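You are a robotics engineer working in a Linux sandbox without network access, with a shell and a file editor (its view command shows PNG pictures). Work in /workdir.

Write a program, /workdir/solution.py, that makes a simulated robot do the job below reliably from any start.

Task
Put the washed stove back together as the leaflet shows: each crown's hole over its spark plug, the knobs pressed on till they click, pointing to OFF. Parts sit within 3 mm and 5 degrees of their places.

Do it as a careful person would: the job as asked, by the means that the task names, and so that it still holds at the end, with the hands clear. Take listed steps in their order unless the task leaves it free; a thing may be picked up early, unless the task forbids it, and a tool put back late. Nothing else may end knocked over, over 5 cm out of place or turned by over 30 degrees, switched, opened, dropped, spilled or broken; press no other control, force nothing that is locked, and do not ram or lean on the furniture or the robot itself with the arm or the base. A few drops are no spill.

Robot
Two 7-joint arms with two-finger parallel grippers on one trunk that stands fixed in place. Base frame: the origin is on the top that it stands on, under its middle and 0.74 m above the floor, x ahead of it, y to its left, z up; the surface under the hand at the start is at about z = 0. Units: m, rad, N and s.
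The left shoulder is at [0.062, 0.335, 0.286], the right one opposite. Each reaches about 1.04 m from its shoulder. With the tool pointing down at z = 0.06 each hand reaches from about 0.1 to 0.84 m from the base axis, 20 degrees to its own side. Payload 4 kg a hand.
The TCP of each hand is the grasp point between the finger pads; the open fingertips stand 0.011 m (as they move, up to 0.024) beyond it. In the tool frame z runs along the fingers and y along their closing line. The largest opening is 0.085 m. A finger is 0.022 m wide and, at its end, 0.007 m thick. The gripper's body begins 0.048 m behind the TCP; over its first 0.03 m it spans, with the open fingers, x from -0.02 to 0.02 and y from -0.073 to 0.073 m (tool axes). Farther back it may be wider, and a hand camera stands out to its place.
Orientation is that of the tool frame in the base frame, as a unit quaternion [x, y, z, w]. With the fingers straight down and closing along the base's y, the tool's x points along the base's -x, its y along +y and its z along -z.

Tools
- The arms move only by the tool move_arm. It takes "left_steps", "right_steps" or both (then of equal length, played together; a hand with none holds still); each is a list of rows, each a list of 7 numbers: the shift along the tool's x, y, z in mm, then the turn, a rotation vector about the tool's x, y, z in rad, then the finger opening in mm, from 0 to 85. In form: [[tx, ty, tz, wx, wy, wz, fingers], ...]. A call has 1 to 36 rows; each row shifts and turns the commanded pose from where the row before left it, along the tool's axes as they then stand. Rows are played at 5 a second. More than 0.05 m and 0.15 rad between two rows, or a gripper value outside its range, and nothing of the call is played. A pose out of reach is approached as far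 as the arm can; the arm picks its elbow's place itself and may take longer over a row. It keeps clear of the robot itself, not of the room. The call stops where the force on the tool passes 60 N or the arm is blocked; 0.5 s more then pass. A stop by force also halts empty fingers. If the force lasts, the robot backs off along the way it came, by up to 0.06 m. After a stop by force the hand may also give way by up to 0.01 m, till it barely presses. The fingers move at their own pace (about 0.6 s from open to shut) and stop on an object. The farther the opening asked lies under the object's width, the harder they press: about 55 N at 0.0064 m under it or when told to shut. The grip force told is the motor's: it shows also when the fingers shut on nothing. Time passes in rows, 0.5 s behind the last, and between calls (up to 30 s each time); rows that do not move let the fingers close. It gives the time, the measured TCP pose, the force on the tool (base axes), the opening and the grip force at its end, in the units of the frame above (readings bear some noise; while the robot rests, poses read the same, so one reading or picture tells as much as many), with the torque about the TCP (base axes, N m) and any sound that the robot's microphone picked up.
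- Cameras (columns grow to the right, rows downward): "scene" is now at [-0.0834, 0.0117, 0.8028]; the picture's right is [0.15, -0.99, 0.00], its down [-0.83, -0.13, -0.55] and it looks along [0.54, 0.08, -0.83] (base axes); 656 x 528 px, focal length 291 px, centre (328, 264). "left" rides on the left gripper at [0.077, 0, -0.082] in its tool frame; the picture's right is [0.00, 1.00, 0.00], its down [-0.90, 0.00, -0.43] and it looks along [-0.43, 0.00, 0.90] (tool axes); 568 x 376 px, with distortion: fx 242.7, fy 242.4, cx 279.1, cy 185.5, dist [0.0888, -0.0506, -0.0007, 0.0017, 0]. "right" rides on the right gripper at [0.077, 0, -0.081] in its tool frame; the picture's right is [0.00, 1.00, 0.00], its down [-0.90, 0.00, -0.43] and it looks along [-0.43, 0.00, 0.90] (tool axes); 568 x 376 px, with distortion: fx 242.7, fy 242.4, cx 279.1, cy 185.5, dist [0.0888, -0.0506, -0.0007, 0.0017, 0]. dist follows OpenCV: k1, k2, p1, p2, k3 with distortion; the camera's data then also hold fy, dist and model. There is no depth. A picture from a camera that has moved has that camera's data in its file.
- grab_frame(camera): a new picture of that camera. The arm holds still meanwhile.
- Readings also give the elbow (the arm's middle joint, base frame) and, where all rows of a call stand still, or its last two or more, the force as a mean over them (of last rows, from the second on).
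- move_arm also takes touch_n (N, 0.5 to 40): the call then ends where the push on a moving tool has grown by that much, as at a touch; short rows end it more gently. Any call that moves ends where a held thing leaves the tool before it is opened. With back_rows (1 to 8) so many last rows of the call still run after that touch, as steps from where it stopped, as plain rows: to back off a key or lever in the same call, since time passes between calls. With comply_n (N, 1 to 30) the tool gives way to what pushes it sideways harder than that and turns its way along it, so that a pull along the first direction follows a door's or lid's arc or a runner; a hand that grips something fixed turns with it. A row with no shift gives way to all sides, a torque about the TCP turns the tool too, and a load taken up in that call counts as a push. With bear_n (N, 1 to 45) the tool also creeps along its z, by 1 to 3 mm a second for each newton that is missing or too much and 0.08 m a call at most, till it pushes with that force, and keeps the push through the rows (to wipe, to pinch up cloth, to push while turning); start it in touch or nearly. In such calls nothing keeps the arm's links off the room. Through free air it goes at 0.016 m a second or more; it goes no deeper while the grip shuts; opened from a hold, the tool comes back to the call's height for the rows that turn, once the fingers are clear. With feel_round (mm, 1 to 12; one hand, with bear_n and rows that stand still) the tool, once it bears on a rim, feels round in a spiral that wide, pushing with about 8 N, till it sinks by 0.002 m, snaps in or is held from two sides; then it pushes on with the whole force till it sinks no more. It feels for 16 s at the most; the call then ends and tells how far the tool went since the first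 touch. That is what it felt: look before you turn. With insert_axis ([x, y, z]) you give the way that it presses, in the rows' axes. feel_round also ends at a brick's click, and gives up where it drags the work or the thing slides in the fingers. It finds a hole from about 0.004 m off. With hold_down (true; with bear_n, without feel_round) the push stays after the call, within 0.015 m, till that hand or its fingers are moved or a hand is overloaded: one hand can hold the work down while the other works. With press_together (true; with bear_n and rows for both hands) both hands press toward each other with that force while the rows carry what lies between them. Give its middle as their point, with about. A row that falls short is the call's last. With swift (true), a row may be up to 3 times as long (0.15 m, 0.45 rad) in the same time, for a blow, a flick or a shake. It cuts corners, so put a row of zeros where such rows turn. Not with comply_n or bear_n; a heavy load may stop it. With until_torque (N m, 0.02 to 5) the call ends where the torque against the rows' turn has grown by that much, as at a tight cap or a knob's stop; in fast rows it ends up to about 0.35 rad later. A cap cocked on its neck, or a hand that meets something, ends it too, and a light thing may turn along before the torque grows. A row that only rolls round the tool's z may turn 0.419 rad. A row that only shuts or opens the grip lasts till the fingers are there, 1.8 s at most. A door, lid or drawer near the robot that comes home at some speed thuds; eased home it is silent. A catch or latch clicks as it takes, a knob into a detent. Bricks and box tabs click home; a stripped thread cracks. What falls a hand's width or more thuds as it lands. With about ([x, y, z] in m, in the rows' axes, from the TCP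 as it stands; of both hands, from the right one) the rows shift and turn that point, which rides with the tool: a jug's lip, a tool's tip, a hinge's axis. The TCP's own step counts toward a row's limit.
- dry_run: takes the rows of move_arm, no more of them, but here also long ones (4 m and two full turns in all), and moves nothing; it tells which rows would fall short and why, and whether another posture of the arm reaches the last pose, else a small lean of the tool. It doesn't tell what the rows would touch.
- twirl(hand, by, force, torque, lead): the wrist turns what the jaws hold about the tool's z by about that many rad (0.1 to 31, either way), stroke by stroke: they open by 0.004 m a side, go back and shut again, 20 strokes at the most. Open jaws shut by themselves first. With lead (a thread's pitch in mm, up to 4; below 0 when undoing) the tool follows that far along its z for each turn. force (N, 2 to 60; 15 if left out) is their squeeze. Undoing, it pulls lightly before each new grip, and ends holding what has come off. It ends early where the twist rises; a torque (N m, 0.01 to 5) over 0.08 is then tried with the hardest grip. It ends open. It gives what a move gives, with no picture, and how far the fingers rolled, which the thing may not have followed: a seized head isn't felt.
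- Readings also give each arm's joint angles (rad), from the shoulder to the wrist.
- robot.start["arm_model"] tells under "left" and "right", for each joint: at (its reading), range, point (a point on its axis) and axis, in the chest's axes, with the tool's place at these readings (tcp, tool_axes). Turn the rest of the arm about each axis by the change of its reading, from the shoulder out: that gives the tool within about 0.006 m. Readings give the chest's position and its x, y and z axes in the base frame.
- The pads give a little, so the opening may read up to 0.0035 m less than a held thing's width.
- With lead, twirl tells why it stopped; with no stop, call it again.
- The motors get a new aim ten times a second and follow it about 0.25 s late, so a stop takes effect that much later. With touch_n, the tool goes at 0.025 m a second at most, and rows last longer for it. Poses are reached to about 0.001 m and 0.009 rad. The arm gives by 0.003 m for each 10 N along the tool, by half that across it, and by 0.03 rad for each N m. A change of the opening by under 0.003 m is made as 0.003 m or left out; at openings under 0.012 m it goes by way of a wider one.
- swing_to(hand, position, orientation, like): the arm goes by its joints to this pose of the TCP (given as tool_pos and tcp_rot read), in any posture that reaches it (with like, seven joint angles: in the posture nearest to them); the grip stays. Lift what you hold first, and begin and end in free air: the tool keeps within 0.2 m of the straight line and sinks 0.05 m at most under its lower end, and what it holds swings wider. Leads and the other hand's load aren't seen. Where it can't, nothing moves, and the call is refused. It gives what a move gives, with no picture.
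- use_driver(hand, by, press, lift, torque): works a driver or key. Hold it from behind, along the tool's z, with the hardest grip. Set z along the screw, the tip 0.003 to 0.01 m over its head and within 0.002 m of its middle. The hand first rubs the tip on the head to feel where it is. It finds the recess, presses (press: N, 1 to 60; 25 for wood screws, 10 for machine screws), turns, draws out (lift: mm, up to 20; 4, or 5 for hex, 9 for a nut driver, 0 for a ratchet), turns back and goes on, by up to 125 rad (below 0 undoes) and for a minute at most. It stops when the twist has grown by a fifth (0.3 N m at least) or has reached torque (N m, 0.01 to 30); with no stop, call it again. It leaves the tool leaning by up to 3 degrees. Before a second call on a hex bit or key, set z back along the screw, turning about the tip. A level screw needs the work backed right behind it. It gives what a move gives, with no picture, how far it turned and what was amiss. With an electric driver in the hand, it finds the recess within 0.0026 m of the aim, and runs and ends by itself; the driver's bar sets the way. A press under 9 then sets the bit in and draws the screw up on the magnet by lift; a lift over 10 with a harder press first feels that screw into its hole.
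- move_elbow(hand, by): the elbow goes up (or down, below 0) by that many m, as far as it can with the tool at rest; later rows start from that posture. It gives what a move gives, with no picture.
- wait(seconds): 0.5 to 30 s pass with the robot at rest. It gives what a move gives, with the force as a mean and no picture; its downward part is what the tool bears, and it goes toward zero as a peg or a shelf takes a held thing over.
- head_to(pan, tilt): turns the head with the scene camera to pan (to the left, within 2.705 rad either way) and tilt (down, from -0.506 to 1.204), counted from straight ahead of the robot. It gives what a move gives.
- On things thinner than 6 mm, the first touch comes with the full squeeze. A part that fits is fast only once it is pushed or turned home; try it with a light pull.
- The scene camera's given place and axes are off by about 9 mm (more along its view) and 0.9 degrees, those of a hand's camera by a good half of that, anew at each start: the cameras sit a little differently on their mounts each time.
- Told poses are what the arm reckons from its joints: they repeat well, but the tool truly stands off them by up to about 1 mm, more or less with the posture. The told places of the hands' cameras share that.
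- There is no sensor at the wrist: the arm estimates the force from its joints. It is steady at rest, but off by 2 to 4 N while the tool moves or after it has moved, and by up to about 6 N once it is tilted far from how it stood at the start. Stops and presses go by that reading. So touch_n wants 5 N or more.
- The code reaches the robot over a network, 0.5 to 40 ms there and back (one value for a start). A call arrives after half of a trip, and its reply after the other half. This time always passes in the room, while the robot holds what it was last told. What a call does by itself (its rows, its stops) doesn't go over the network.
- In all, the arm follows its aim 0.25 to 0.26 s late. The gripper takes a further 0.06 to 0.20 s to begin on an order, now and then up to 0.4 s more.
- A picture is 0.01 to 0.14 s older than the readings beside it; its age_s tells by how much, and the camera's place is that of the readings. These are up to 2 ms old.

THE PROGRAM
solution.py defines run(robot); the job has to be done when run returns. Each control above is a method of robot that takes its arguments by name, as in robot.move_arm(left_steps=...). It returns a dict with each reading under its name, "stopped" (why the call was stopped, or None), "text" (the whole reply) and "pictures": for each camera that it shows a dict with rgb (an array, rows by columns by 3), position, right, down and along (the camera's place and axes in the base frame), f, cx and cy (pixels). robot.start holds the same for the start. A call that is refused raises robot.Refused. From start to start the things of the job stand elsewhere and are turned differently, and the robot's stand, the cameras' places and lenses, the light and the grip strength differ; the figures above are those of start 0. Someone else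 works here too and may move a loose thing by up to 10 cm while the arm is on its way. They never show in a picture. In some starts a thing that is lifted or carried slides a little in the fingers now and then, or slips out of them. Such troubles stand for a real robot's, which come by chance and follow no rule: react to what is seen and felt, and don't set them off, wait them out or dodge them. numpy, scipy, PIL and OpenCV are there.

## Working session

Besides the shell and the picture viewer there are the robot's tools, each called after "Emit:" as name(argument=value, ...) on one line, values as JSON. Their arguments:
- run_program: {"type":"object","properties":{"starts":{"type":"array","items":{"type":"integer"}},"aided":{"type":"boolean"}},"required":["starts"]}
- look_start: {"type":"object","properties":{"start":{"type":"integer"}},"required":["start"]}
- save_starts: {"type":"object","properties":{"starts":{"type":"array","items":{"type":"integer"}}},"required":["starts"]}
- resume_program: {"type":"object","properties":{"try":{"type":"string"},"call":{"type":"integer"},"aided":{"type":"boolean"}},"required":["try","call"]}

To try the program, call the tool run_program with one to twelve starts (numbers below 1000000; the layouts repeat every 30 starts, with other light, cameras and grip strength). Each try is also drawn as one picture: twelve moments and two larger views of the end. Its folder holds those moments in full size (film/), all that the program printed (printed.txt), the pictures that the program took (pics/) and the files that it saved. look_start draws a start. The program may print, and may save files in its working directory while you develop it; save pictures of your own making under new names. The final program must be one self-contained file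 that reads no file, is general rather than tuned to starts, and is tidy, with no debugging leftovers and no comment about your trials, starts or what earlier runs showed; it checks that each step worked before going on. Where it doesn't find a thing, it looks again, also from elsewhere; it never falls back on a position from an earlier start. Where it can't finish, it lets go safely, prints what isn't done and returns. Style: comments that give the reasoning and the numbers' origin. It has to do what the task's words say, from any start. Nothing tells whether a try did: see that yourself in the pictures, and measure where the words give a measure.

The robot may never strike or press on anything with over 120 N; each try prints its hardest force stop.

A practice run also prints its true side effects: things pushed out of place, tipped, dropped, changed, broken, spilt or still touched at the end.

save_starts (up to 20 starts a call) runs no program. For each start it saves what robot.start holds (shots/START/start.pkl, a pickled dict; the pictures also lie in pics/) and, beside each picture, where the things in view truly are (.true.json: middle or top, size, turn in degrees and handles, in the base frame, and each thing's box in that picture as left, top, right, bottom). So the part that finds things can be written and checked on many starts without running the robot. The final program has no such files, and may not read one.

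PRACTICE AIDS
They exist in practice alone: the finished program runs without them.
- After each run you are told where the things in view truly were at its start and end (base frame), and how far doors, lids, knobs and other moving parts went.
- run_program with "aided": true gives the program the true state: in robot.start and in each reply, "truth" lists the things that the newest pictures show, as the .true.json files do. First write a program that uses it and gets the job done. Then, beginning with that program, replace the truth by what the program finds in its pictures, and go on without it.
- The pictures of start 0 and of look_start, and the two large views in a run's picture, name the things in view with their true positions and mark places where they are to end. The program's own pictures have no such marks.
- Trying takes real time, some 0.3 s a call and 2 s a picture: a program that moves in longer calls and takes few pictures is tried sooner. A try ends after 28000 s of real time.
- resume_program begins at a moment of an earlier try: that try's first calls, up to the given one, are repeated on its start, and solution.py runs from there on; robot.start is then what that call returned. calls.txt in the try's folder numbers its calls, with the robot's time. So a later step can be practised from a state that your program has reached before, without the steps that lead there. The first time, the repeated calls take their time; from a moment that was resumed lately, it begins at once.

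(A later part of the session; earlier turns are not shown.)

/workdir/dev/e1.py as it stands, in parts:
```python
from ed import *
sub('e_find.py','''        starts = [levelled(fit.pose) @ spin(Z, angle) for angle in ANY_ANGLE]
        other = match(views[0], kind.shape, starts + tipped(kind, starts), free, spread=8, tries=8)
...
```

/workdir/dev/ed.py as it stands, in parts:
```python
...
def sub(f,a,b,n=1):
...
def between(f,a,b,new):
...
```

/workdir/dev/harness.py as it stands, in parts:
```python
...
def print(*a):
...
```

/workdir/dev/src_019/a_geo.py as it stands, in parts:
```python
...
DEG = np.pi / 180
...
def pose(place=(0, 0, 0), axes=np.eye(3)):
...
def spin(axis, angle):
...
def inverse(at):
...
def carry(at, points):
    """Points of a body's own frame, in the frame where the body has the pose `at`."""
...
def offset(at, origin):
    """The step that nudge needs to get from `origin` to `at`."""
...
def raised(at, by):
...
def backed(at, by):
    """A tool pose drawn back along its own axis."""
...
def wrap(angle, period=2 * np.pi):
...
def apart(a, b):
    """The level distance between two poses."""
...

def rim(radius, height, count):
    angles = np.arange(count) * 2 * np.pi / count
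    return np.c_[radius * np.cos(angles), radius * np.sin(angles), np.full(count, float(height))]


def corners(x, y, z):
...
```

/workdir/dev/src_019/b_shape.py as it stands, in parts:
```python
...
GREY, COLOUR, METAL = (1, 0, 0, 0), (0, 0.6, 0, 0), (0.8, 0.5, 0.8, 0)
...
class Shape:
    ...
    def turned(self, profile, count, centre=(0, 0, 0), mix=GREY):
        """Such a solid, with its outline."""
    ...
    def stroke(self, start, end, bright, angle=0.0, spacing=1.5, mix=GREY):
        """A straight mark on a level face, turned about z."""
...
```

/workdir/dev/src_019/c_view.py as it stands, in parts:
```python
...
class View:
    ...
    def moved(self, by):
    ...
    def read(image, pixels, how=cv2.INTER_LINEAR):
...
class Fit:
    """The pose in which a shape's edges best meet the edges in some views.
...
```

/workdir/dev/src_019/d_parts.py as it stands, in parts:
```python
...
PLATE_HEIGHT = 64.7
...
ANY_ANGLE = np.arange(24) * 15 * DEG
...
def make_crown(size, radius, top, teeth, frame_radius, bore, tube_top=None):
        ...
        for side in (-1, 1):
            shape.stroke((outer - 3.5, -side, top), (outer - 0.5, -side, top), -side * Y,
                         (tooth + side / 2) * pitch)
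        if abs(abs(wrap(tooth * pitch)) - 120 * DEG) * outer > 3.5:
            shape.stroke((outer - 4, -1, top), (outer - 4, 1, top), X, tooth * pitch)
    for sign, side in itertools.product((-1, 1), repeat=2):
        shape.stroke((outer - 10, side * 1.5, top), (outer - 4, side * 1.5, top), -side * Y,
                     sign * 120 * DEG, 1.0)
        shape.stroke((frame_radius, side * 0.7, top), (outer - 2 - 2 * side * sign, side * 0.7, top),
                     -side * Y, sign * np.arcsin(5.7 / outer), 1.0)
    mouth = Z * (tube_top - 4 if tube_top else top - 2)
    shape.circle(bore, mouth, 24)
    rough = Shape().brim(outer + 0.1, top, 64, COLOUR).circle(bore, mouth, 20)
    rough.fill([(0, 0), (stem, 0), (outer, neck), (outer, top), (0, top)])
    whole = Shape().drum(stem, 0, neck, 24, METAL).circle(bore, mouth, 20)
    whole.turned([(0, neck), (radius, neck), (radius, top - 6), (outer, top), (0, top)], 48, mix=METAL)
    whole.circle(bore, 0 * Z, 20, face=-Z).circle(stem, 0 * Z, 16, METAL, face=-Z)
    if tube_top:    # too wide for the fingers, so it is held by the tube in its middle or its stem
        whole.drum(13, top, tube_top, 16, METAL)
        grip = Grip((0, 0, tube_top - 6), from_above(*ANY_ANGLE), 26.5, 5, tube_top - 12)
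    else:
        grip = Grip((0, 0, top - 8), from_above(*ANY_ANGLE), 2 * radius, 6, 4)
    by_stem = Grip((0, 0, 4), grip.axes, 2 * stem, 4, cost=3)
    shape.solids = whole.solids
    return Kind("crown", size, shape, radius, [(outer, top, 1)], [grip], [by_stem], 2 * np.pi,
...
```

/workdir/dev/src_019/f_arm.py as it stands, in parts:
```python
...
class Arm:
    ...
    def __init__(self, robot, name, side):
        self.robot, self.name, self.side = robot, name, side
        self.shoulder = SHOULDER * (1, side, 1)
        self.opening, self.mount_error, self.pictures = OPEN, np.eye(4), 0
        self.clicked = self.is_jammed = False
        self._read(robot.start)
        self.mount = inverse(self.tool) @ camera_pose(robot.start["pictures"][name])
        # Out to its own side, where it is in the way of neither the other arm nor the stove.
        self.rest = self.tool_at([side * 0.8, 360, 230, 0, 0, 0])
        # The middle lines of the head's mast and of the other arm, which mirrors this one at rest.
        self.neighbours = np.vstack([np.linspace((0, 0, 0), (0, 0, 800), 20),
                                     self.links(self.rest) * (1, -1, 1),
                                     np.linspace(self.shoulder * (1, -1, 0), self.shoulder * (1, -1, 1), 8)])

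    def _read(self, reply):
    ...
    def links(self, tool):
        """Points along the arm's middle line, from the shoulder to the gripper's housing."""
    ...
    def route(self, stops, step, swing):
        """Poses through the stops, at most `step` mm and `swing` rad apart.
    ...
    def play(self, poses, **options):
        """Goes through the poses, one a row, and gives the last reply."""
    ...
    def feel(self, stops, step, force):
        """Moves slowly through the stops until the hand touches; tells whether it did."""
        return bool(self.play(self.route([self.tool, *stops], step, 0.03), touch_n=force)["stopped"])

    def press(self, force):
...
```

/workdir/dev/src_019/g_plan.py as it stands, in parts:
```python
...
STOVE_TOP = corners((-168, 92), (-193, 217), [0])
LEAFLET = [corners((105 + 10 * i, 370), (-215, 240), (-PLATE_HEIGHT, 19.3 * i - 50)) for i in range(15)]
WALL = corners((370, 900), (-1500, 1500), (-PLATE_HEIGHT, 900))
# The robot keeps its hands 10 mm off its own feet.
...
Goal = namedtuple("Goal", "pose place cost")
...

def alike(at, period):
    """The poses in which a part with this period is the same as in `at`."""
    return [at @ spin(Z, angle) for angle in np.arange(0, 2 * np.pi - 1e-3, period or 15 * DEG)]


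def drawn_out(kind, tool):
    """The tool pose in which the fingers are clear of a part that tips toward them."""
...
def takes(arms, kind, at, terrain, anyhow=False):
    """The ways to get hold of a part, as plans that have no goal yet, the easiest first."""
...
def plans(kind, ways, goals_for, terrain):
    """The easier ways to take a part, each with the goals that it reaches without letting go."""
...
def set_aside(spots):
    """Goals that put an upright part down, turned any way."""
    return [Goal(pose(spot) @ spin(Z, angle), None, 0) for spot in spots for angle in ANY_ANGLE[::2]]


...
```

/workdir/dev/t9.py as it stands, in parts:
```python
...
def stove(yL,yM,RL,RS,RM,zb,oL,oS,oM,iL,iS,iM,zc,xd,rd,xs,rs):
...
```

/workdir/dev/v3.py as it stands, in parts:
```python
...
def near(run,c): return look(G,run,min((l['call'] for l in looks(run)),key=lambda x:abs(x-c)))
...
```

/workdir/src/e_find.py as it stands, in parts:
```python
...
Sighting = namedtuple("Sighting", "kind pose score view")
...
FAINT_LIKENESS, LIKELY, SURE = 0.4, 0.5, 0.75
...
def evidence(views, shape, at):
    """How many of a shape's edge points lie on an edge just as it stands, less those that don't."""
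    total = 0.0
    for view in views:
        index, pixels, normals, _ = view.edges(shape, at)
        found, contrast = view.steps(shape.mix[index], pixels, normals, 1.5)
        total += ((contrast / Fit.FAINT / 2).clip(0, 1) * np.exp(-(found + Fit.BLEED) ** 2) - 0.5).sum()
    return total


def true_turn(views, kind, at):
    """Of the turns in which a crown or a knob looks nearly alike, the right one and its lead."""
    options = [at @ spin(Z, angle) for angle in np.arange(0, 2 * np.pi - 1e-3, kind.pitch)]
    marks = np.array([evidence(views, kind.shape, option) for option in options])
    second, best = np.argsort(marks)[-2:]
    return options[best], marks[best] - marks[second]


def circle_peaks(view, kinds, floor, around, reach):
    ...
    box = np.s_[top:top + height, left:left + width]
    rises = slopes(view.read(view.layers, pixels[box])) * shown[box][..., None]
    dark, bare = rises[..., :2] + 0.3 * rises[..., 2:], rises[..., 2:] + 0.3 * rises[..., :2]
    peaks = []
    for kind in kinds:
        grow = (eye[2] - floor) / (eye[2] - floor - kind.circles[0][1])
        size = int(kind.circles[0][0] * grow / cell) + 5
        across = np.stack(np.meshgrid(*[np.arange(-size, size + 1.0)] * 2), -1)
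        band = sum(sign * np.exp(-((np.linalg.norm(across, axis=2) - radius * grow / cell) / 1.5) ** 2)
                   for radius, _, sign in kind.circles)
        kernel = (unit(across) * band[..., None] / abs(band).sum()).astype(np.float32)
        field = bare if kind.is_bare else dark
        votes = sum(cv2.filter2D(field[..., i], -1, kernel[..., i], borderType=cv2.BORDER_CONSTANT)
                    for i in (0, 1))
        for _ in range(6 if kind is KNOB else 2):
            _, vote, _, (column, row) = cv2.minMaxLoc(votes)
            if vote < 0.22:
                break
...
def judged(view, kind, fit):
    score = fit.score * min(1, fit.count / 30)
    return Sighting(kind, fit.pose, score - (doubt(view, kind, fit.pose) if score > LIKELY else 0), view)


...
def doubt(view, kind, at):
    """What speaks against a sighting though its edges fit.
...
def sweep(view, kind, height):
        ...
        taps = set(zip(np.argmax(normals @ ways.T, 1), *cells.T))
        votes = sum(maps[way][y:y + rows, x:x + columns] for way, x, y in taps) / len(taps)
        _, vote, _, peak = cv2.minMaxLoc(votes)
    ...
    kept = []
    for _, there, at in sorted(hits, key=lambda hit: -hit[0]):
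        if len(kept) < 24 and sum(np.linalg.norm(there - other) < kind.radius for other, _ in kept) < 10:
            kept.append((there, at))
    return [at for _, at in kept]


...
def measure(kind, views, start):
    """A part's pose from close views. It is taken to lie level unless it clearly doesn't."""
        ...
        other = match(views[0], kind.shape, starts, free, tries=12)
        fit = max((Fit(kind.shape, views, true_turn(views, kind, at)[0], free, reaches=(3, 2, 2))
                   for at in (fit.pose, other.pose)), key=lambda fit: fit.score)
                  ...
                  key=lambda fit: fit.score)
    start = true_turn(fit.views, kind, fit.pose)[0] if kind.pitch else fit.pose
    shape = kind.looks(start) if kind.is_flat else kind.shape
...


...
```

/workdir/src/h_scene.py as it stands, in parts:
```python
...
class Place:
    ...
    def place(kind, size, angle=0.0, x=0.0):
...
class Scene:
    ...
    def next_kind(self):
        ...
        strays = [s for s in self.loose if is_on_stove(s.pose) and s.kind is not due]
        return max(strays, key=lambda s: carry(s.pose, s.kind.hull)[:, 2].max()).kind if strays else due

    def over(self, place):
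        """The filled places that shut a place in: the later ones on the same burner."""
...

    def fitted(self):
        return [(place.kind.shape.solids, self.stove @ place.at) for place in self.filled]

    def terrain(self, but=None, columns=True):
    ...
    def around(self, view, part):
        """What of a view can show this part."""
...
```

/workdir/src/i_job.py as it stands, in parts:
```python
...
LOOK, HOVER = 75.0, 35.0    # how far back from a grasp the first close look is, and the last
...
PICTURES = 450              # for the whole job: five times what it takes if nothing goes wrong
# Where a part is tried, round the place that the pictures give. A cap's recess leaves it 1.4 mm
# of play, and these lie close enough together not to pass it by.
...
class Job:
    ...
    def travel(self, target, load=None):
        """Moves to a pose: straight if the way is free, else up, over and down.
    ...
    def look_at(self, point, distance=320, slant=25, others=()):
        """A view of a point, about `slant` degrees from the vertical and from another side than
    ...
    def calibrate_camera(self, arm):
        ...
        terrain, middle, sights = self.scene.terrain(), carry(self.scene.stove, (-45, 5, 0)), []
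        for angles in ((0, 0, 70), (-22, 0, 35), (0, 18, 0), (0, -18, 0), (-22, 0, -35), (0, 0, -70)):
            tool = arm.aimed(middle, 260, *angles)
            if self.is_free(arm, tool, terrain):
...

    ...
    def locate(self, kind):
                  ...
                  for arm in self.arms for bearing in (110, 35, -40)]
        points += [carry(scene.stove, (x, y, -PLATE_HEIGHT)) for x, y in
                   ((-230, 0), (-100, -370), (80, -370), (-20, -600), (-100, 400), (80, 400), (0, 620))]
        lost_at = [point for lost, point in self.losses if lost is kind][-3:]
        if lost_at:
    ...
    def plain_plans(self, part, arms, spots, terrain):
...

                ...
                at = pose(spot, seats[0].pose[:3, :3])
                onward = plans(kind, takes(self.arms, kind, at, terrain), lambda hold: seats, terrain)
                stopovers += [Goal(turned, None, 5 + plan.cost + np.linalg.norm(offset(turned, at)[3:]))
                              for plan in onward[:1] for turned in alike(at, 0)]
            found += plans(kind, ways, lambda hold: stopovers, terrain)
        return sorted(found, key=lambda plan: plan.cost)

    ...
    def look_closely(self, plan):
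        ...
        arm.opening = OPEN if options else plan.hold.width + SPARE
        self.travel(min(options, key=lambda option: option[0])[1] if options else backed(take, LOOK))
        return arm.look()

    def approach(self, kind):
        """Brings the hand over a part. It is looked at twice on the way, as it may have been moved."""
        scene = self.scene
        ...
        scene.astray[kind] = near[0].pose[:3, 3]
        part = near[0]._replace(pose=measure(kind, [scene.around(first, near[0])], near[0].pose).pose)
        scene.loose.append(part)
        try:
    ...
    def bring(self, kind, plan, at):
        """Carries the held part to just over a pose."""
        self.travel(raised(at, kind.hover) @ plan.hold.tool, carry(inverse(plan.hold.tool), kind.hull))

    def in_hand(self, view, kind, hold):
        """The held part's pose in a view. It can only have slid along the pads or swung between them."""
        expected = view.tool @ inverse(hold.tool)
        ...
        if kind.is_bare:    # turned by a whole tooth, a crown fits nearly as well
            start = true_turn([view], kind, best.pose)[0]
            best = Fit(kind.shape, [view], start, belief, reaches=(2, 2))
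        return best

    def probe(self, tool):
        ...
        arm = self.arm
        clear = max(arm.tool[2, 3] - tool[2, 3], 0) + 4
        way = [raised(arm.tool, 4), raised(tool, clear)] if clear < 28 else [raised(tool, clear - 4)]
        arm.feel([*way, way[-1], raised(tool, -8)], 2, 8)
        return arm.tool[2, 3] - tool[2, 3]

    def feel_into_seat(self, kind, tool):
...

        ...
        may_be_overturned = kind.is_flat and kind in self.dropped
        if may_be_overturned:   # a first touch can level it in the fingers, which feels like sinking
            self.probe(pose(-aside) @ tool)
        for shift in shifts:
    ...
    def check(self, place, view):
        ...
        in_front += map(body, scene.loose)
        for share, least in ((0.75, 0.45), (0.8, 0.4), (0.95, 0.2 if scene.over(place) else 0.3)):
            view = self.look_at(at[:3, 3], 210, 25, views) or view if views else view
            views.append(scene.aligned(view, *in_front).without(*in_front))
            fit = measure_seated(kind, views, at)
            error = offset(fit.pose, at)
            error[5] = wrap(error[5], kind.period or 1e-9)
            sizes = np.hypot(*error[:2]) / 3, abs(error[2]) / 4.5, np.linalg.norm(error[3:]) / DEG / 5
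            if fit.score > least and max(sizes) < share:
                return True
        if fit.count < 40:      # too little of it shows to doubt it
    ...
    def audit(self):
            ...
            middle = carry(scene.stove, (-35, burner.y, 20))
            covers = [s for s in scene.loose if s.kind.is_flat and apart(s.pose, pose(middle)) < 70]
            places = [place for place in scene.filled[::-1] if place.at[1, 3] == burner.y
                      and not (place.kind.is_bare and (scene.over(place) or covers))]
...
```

```bash
cd /workdir/dev; python3 - <<'E'
from ed import *
sub('d_parts.py','''        shape.stroke((frame_radius, side * 0.7, top), (outer - 2 - 2 * side * sign, side * 0.7, top),
                     -side * Y, sign * np.arcsin(5.7 / outer), 1.0)
''','''        bar = [(x, side * 0.7, top) for x in (frame_radius, outer - 2 - 2 * side * sign)]
        shape.stroke(*bar, -side * Y, sign * np.arcsin(5.7 / outer), 1.0)
''')
sub('d_parts.py','''    whole.turned([(0, neck), (radius, neck), (radius, top - 6), (outer, top), (0, top)], 48, mix=METAL)
''','''    head = [(0, neck), (radius, neck), (radius, top - 6), (outer, top), (0, top)]
    whole.turned(head, 48, mix=METAL)
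''')
sub('e_find.py','''        total += ((contrast / Fit.FAINT / 2).clip(0, 1) * np.exp(-(found + Fit.BLEED) ** 2) - 0.5).sum()
''','''        meets = (contrast / Fit.FAINT / 2).clip(0, 1) * np.exp(-(found + Fit.BLEED) ** 2)
        total += (meets - 0.5).sum()
''')
sub('e_find.py','''def true_turn(views, kind, at):
    """Of the turns in which a crown or a knob looks nearly alike, the right one and its lead."""
    options = [at @ spin(Z, angle) for angle in np.arange(0, 2 * np.pi - 1e-3, kind.pitch)]
    marks = np.array([evidence(views, kind.shape, option) for option in options])
    second, best = np.argsort(marks)[-2:]
    return options[best], marks[best] - marks[second]
''','''def true_turn(views, kind, at):
    """Of the turns in which a crown or a knob looks nearly alike, the right one."""
    return max(alike(at, kind.pitch), key=lambda option: evidence(views, kind.shape, option))
''')
sub('e_find.py','true_turn(views, kind, at)[0]','true_turn(views, kind, at)')
sub('e_find.py','true_turn(fit.views, kind, fit.pose)[0]','true_turn(fit.views, kind, fit.pose)')
sub('i_job.py','''            start = true_turn([view], kind, best.pose)[0]
''','''            start = true_turn([view], kind, best.pose)
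''')
sub('g_plan.py','''def alike(at, period):
    """The poses in which a part with this period is the same as in `at`."""
    return [at @ spin(Z, angle) for angle in np.arange(0, 2 * np.pi - 1e-3, period or 15 * DEG)]


''','')
sub('a_geo.py','''def rim(radius, height, count):''','''def alike(at, period):
    """The poses in which a part with this period is the same as in `at`; 0 if it is round."""
    return [at @ spin(Z, angle) for angle in np.arange(0, 2 * np.pi - 1e-3, period or 15 * DEG)]


def rim(radius, height, count):''')
sub('e_find.py','''        band = sum(sign * np.exp(-((np.linalg.norm(across, axis=2) - radius * grow / cell) / 1.5) ** 2)
''','''        out = np.linalg.norm(across, axis=2)
        band = sum(sign * np.exp(-((out - radius * grow / cell) / 1.5) ** 2)
''')
sub('e_find.py','''    return Sighting(kind, fit.pose, score - (doubt(view, kind, fit.pose) if score > LIKELY else 0), view)
''','''    if score > LIKELY:
        score -= doubt(view, kind, fit.pose)
    return Sighting(kind, fit.pose, score, view)
''')
sub('e_find.py','''        if len(kept) < 24 and sum(np.linalg.norm(there - other) < kind.radius for other, _ in kept) < 10:
''','''        crowd = sum(np.linalg.norm(there - other) < kind.radius for other, _ in kept)
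        if len(kept) < 24 and crowd < 10:
''')
sub('f_arm.py','''        self.neighbours = np.vstack([np.linspace((0, 0, 0), (0, 0, 800), 20),
                                     self.links(self.rest) * (1, -1, 1),
                                     np.linspace(self.shoulder * (1, -1, 0), self.shoulder * (1, -1, 1), 8)])
''','''        foot = np.linspace(self.shoulder * (1, 1, 0), self.shoulder, 8)
        self.neighbours = np.vstack([np.linspace(0 * Z, 800 * Z, 20),
                                     np.vstack([foot, self.links(self.rest)]) * (1, -1, 1)])
''')
sub('f_arm.py','''        return bool(self.play(self.route([self.tool, *stops], step, 0.03), touch_n=force)["stopped"])
''','''        reply = self.play(self.route([self.tool, *stops], step, 0.03), touch_n=force)
        return bool(reply["stopped"])
''')
sub('g_plan.py','''LEAFLET = [corners((105 + 10 * i, 370), (-215, 240), (-PLATE_HEIGHT, 19.3 * i - 50)) for i in range(15)]
''','''LEAFLET = [corners((105 + 10 * step, 370), (-215, 240), (-PLATE_HEIGHT, 19.3 * step - 50))
           for step in range(15)]
''')
sub('g_plan.py','''    return [Goal(pose(spot) @ spin(Z, angle), None, 0) for spot in spots for angle in ANY_ANGLE[::2]]
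''','''    return [Goal(at, None, 0) for spot in spots for at in alike(pose(spot), 30 * DEG)]
''')
sub('h_scene.py','''        return max(strays, key=lambda s: carry(s.pose, s.kind.hull)[:, 2].max()).kind if strays else due
''','''        strays.sort(key=lambda s: -carry(s.pose, s.kind.hull)[:, 2].max())
        return strays[0].kind if strays else due
''')
sub('i_job.py','''        for angles in ((0, 0, 70), (-22, 0, 35), (0, 18, 0), (0, -18, 0), (-22, 0, -35), (0, 0, -70)):
''','''        for angles in CALIBRATION_SIDES:
''')
sub('i_job.py','''# Where a part is tried,''','''# The hand's lean out, lean aside and roll, in degrees, from which a camera is shown the stove.
CALIBRATION_SIDES = (0, 0, 70), (-22, 0, 35), (0, 18, 0), (0, -18, 0), (-22, 0, -35), (0, 0, -70)
# Points in the stove's frame from which the table in front of it and to both sides is searched.
TABLE = (-230, 0), (-100, -370), (80, -370), (-20, -600), (-100, 400), (80, 400), (0, 620)
# Where a part is tried,''')
sub('i_job.py','''        points += [carry(scene.stove, (x, y, -PLATE_HEIGHT)) for x, y in
                   ((-230, 0), (-100, -370), (80, -370), (-20, -600), (-100, 400), (80, 400), (0, 620))]
''','''        points += [carry(scene.stove, (x, y, -PLATE_HEIGHT)) for x, y in TABLE]
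''')
sub('i_job.py','''                onward = plans(kind, takes(self.arms, kind, at, terrain), lambda hold: seats, terrain)
                stopovers += [Goal(turned, None, 5 + plan.cost + np.linalg.norm(offset(turned, at)[3:]))
                              for plan in onward[:1] for turned in alike(at, 0)]
''','''                anew = takes(self.arms, kind, at, terrain)
                for onward in plans(kind, anew, lambda hold: seats, terrain)[:1]:
                    stopovers += [Goal(at @ spin(Z, angle), None, 5 + onward.cost + abs(angle))
                                  for angle in wrap(ANY_ANGLE)]
''')
sub('i_job.py','''        self.travel(min(options, key=lambda option: option[0])[1] if options else backed(take, LOOK))
''','''        options.sort(key=lambda option: option[0])
        self.travel(options[0][1] if options else backed(take, LOOK))
''')
sub('i_job.py','''        """Brings the hand over a part. It is looked at twice on the way, as it may have been moved."""''',
'''        """Brings the hand over a part, with two looks on the way, as it may have been moved."""''')
sub('i_job.py','''        part = near[0]._replace(pose=measure(kind, [scene.around(first, near[0])], near[0].pose).pose)
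''','''        fit = measure(kind, [scene.around(first, near[0])], near[0].pose)
        part = near[0]._replace(pose=fit.pose)
''')
sub('i_job.py','''        self.travel(raised(at, kind.hover) @ plan.hold.tool, carry(inverse(plan.hold.tool), kind.hull))
''','''        load = carry(inverse(plan.hold.tool), kind.hull)
        self.travel(raised(at, kind.hover) @ plan.hold.tool, load)
''')
sub('i_job.py','''        """The held part's pose in a view. It can only have slid along the pads or swung between them."""''',
'''        """The held part's pose in a view. It can only slide along the pads or swing in them."""''')
sub('i_job.py','''        way = [raised(arm.tool, 4), raised(tool, clear)] if clear < 28 else [raised(tool, clear - 4)]
''','''        # From the hover it goes straight down; from a touch, it first lifts off.
        way = [raised(arm.tool, 4), raised(tool, clear)] if clear < 28 else [raised(tool, clear - 4)]
''')
between('i_job.py','''        clear = max(arm.tool[2, 3] - tool[2, 3], 0) + 4
''','''        arm.feel([*way, way[-1], raised(tool, -8)], 2, 8)
''','''        over = max(arm.tool[2, 3] - tool[2, 3], 0)
        # From a touch it first lifts off; from the hover it goes straight down.
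        way = [raised(arm.tool, 4), raised(tool, over + 4)] if over < 24 else [raised(tool, over)]
''')
sub('i_job.py','''        if may_be_overturned:   # a first touch can level it in the fingers, which feels like sinking
''','''        if may_be_overturned:   # a first touch can level it in the fingers, as if it sank
''')
sub('i_job.py','''        for share, least in ((0.75, 0.45), (0.8, 0.4), (0.95, 0.2 if scene.over(place) else 0.3)):
            view = self.look_at(at[:3, 3], 210, 25, views) or view if views else view
''','''        for share, least in ((0.75, 0.45), (0.8, 0.4), (0.95, 0.2 if scene.over(place) else 0.3)):
            if views:
                view = self.look_at(at[:3, 3], 210, 25, views) or view
''')
sub('i_job.py','''            sizes = np.hypot(*error[:2]) / 3, abs(error[2]) / 4.5, np.linalg.norm(error[3:]) / DEG / 5
            if fit.score > least and max(sizes) < share:
''','''            aside, askance = np.hypot(*error[:2]), np.linalg.norm(error[3:]) / DEG
            if fit.score > least and max(aside / 3, abs(error[2]) / 4.5, askance / 5) < share:
''')
sub('i_job.py','''            covers = [s for s in scene.loose if s.kind.is_flat and apart(s.pose, pose(middle)) < 70]
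''','''            covers = [s for s in scene.loose if s.kind.is_flat and apart(s.pose, pose(middle)) < 70]
''')
E
awk 'length>100{print FILENAME": "FNR": "length": "$0}' ../src/*.py; grep -n "true_turn" *.py | grep -v "^t[0-9]" | head; python3 -m pyflakes --version 2>&1 | head -1
```

```text
../src/i_job.py: 436: 101:         in_front = [(other.kind.shape.solids, scene.stove @ other.at) for other in scene.over(place)]
python3.13: No module named pyflakes
```

```bash
cd /workdir/dev; python3 - <<'E'
from ed import *
sub('i_job.py','''        in_front = [(other.kind.shape.solids, scene.stove @ other.at) for other in scene.over(place)]
        in_front += map(body, scene.loose)
''','''        in_front = [*map(scene.seated, scene.over(place)), *map(body, scene.loose)]
''')
sub('h_scene.py','''    def fitted(self):
        return [(place.kind.shape.solids, self.stove @ place.at) for place in self.filled]
''','''    def seated(self, place):
        return place.kind.shape.solids, self.stove @ place.at

    def fitted(self):
        return list(map(self.seated, self.filled))
''')
E
cat > unused.py <<'E'
import ast,collections,glob
src=''.join(open(f).read() for f in sorted(glob.glob('/workdir/src/*.py'))); T=ast.parse(src)
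use=collections.Counter(); defs=[]
for n in ast.walk(T):
    if isinstance(n,ast.Name) and isinstance(n.ctx,ast.Load): use[n.id]+=1
    if isinstance(n,ast.Attribute) and isinstance(n.ctx,ast.Load): use[n.attr]+=1
    if isinstance(n,(ast.FunctionDef,ast.ClassDef)): defs.append(n.name)
    if isinstance(n,ast.Name) and isinstance(n.ctx,ast.Store): defs.append(n.id)
    if isinstance(n,ast.Attribute) and isinstance(n.ctx,ast.Store): defs.append(n.attr)
    if isinstance(n,ast.alias): defs.append((n.asname or n.name).split('.')[0])
print(sorted({d for d in defs if not use[d]}))
for f in ast.walk(T):
    if isinstance(f,ast.FunctionDef):
        L={n.id for n in ast.walk(f) if isinstance(n,ast.Name) and isinstance(n.ctx,ast.Load)}
        S={n.id for n in ast.walk(f) if isinstance(n,ast.Name) and isinstance(n.ctx,ast.Store)}|{a.arg for a in f.args.args}
        u=S-L-{'_','self'}
        if u: print(f.name,u)
E
python3 unused.py; export OMP_NUM_THREADS=1; python3 t6.py | tail -1; cd ..; sh dev/build.sh 0; cp -r src dev/src_020; cat dev/cv.sh; ls runs | tail -30
```

```text
['_', '__init__', '__post_init__']
144 6
2232 solution.py
#!/bin/sh
# compact per-part view of runs
for r in "$@"; do echo; echo "## $r"; grep -E '=====|PROBE|SEATED|!!|SEEK|Traceback|Error' /workdir/runs/$r/log.txt | sed -E 's/  PROBE .*h (\S+)/\1/; s/  SEATED (\w)\w+ [a-z ]*(ERR )?/\1 /; s/ tilt 0.0\// t/; s/ +/ /g' | tr '\n' ' ' | sed 's/=====/\n/g' | cut -c1-${W:-260}; done
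015_start54
015_start57
015_start58
015_start59
016_start61
016_start63
016_start66
016_start69
016_start72
016_start76
017_start31
017_start34
017_start37
017_start43
018_start64
018_start67
018_start79
018_start83
019_start38
019_start39
019_start41
019_start42
019_start44
019_start45
019_start46
019_start49
019_start51
019_start55
019_start56
019_start97
```

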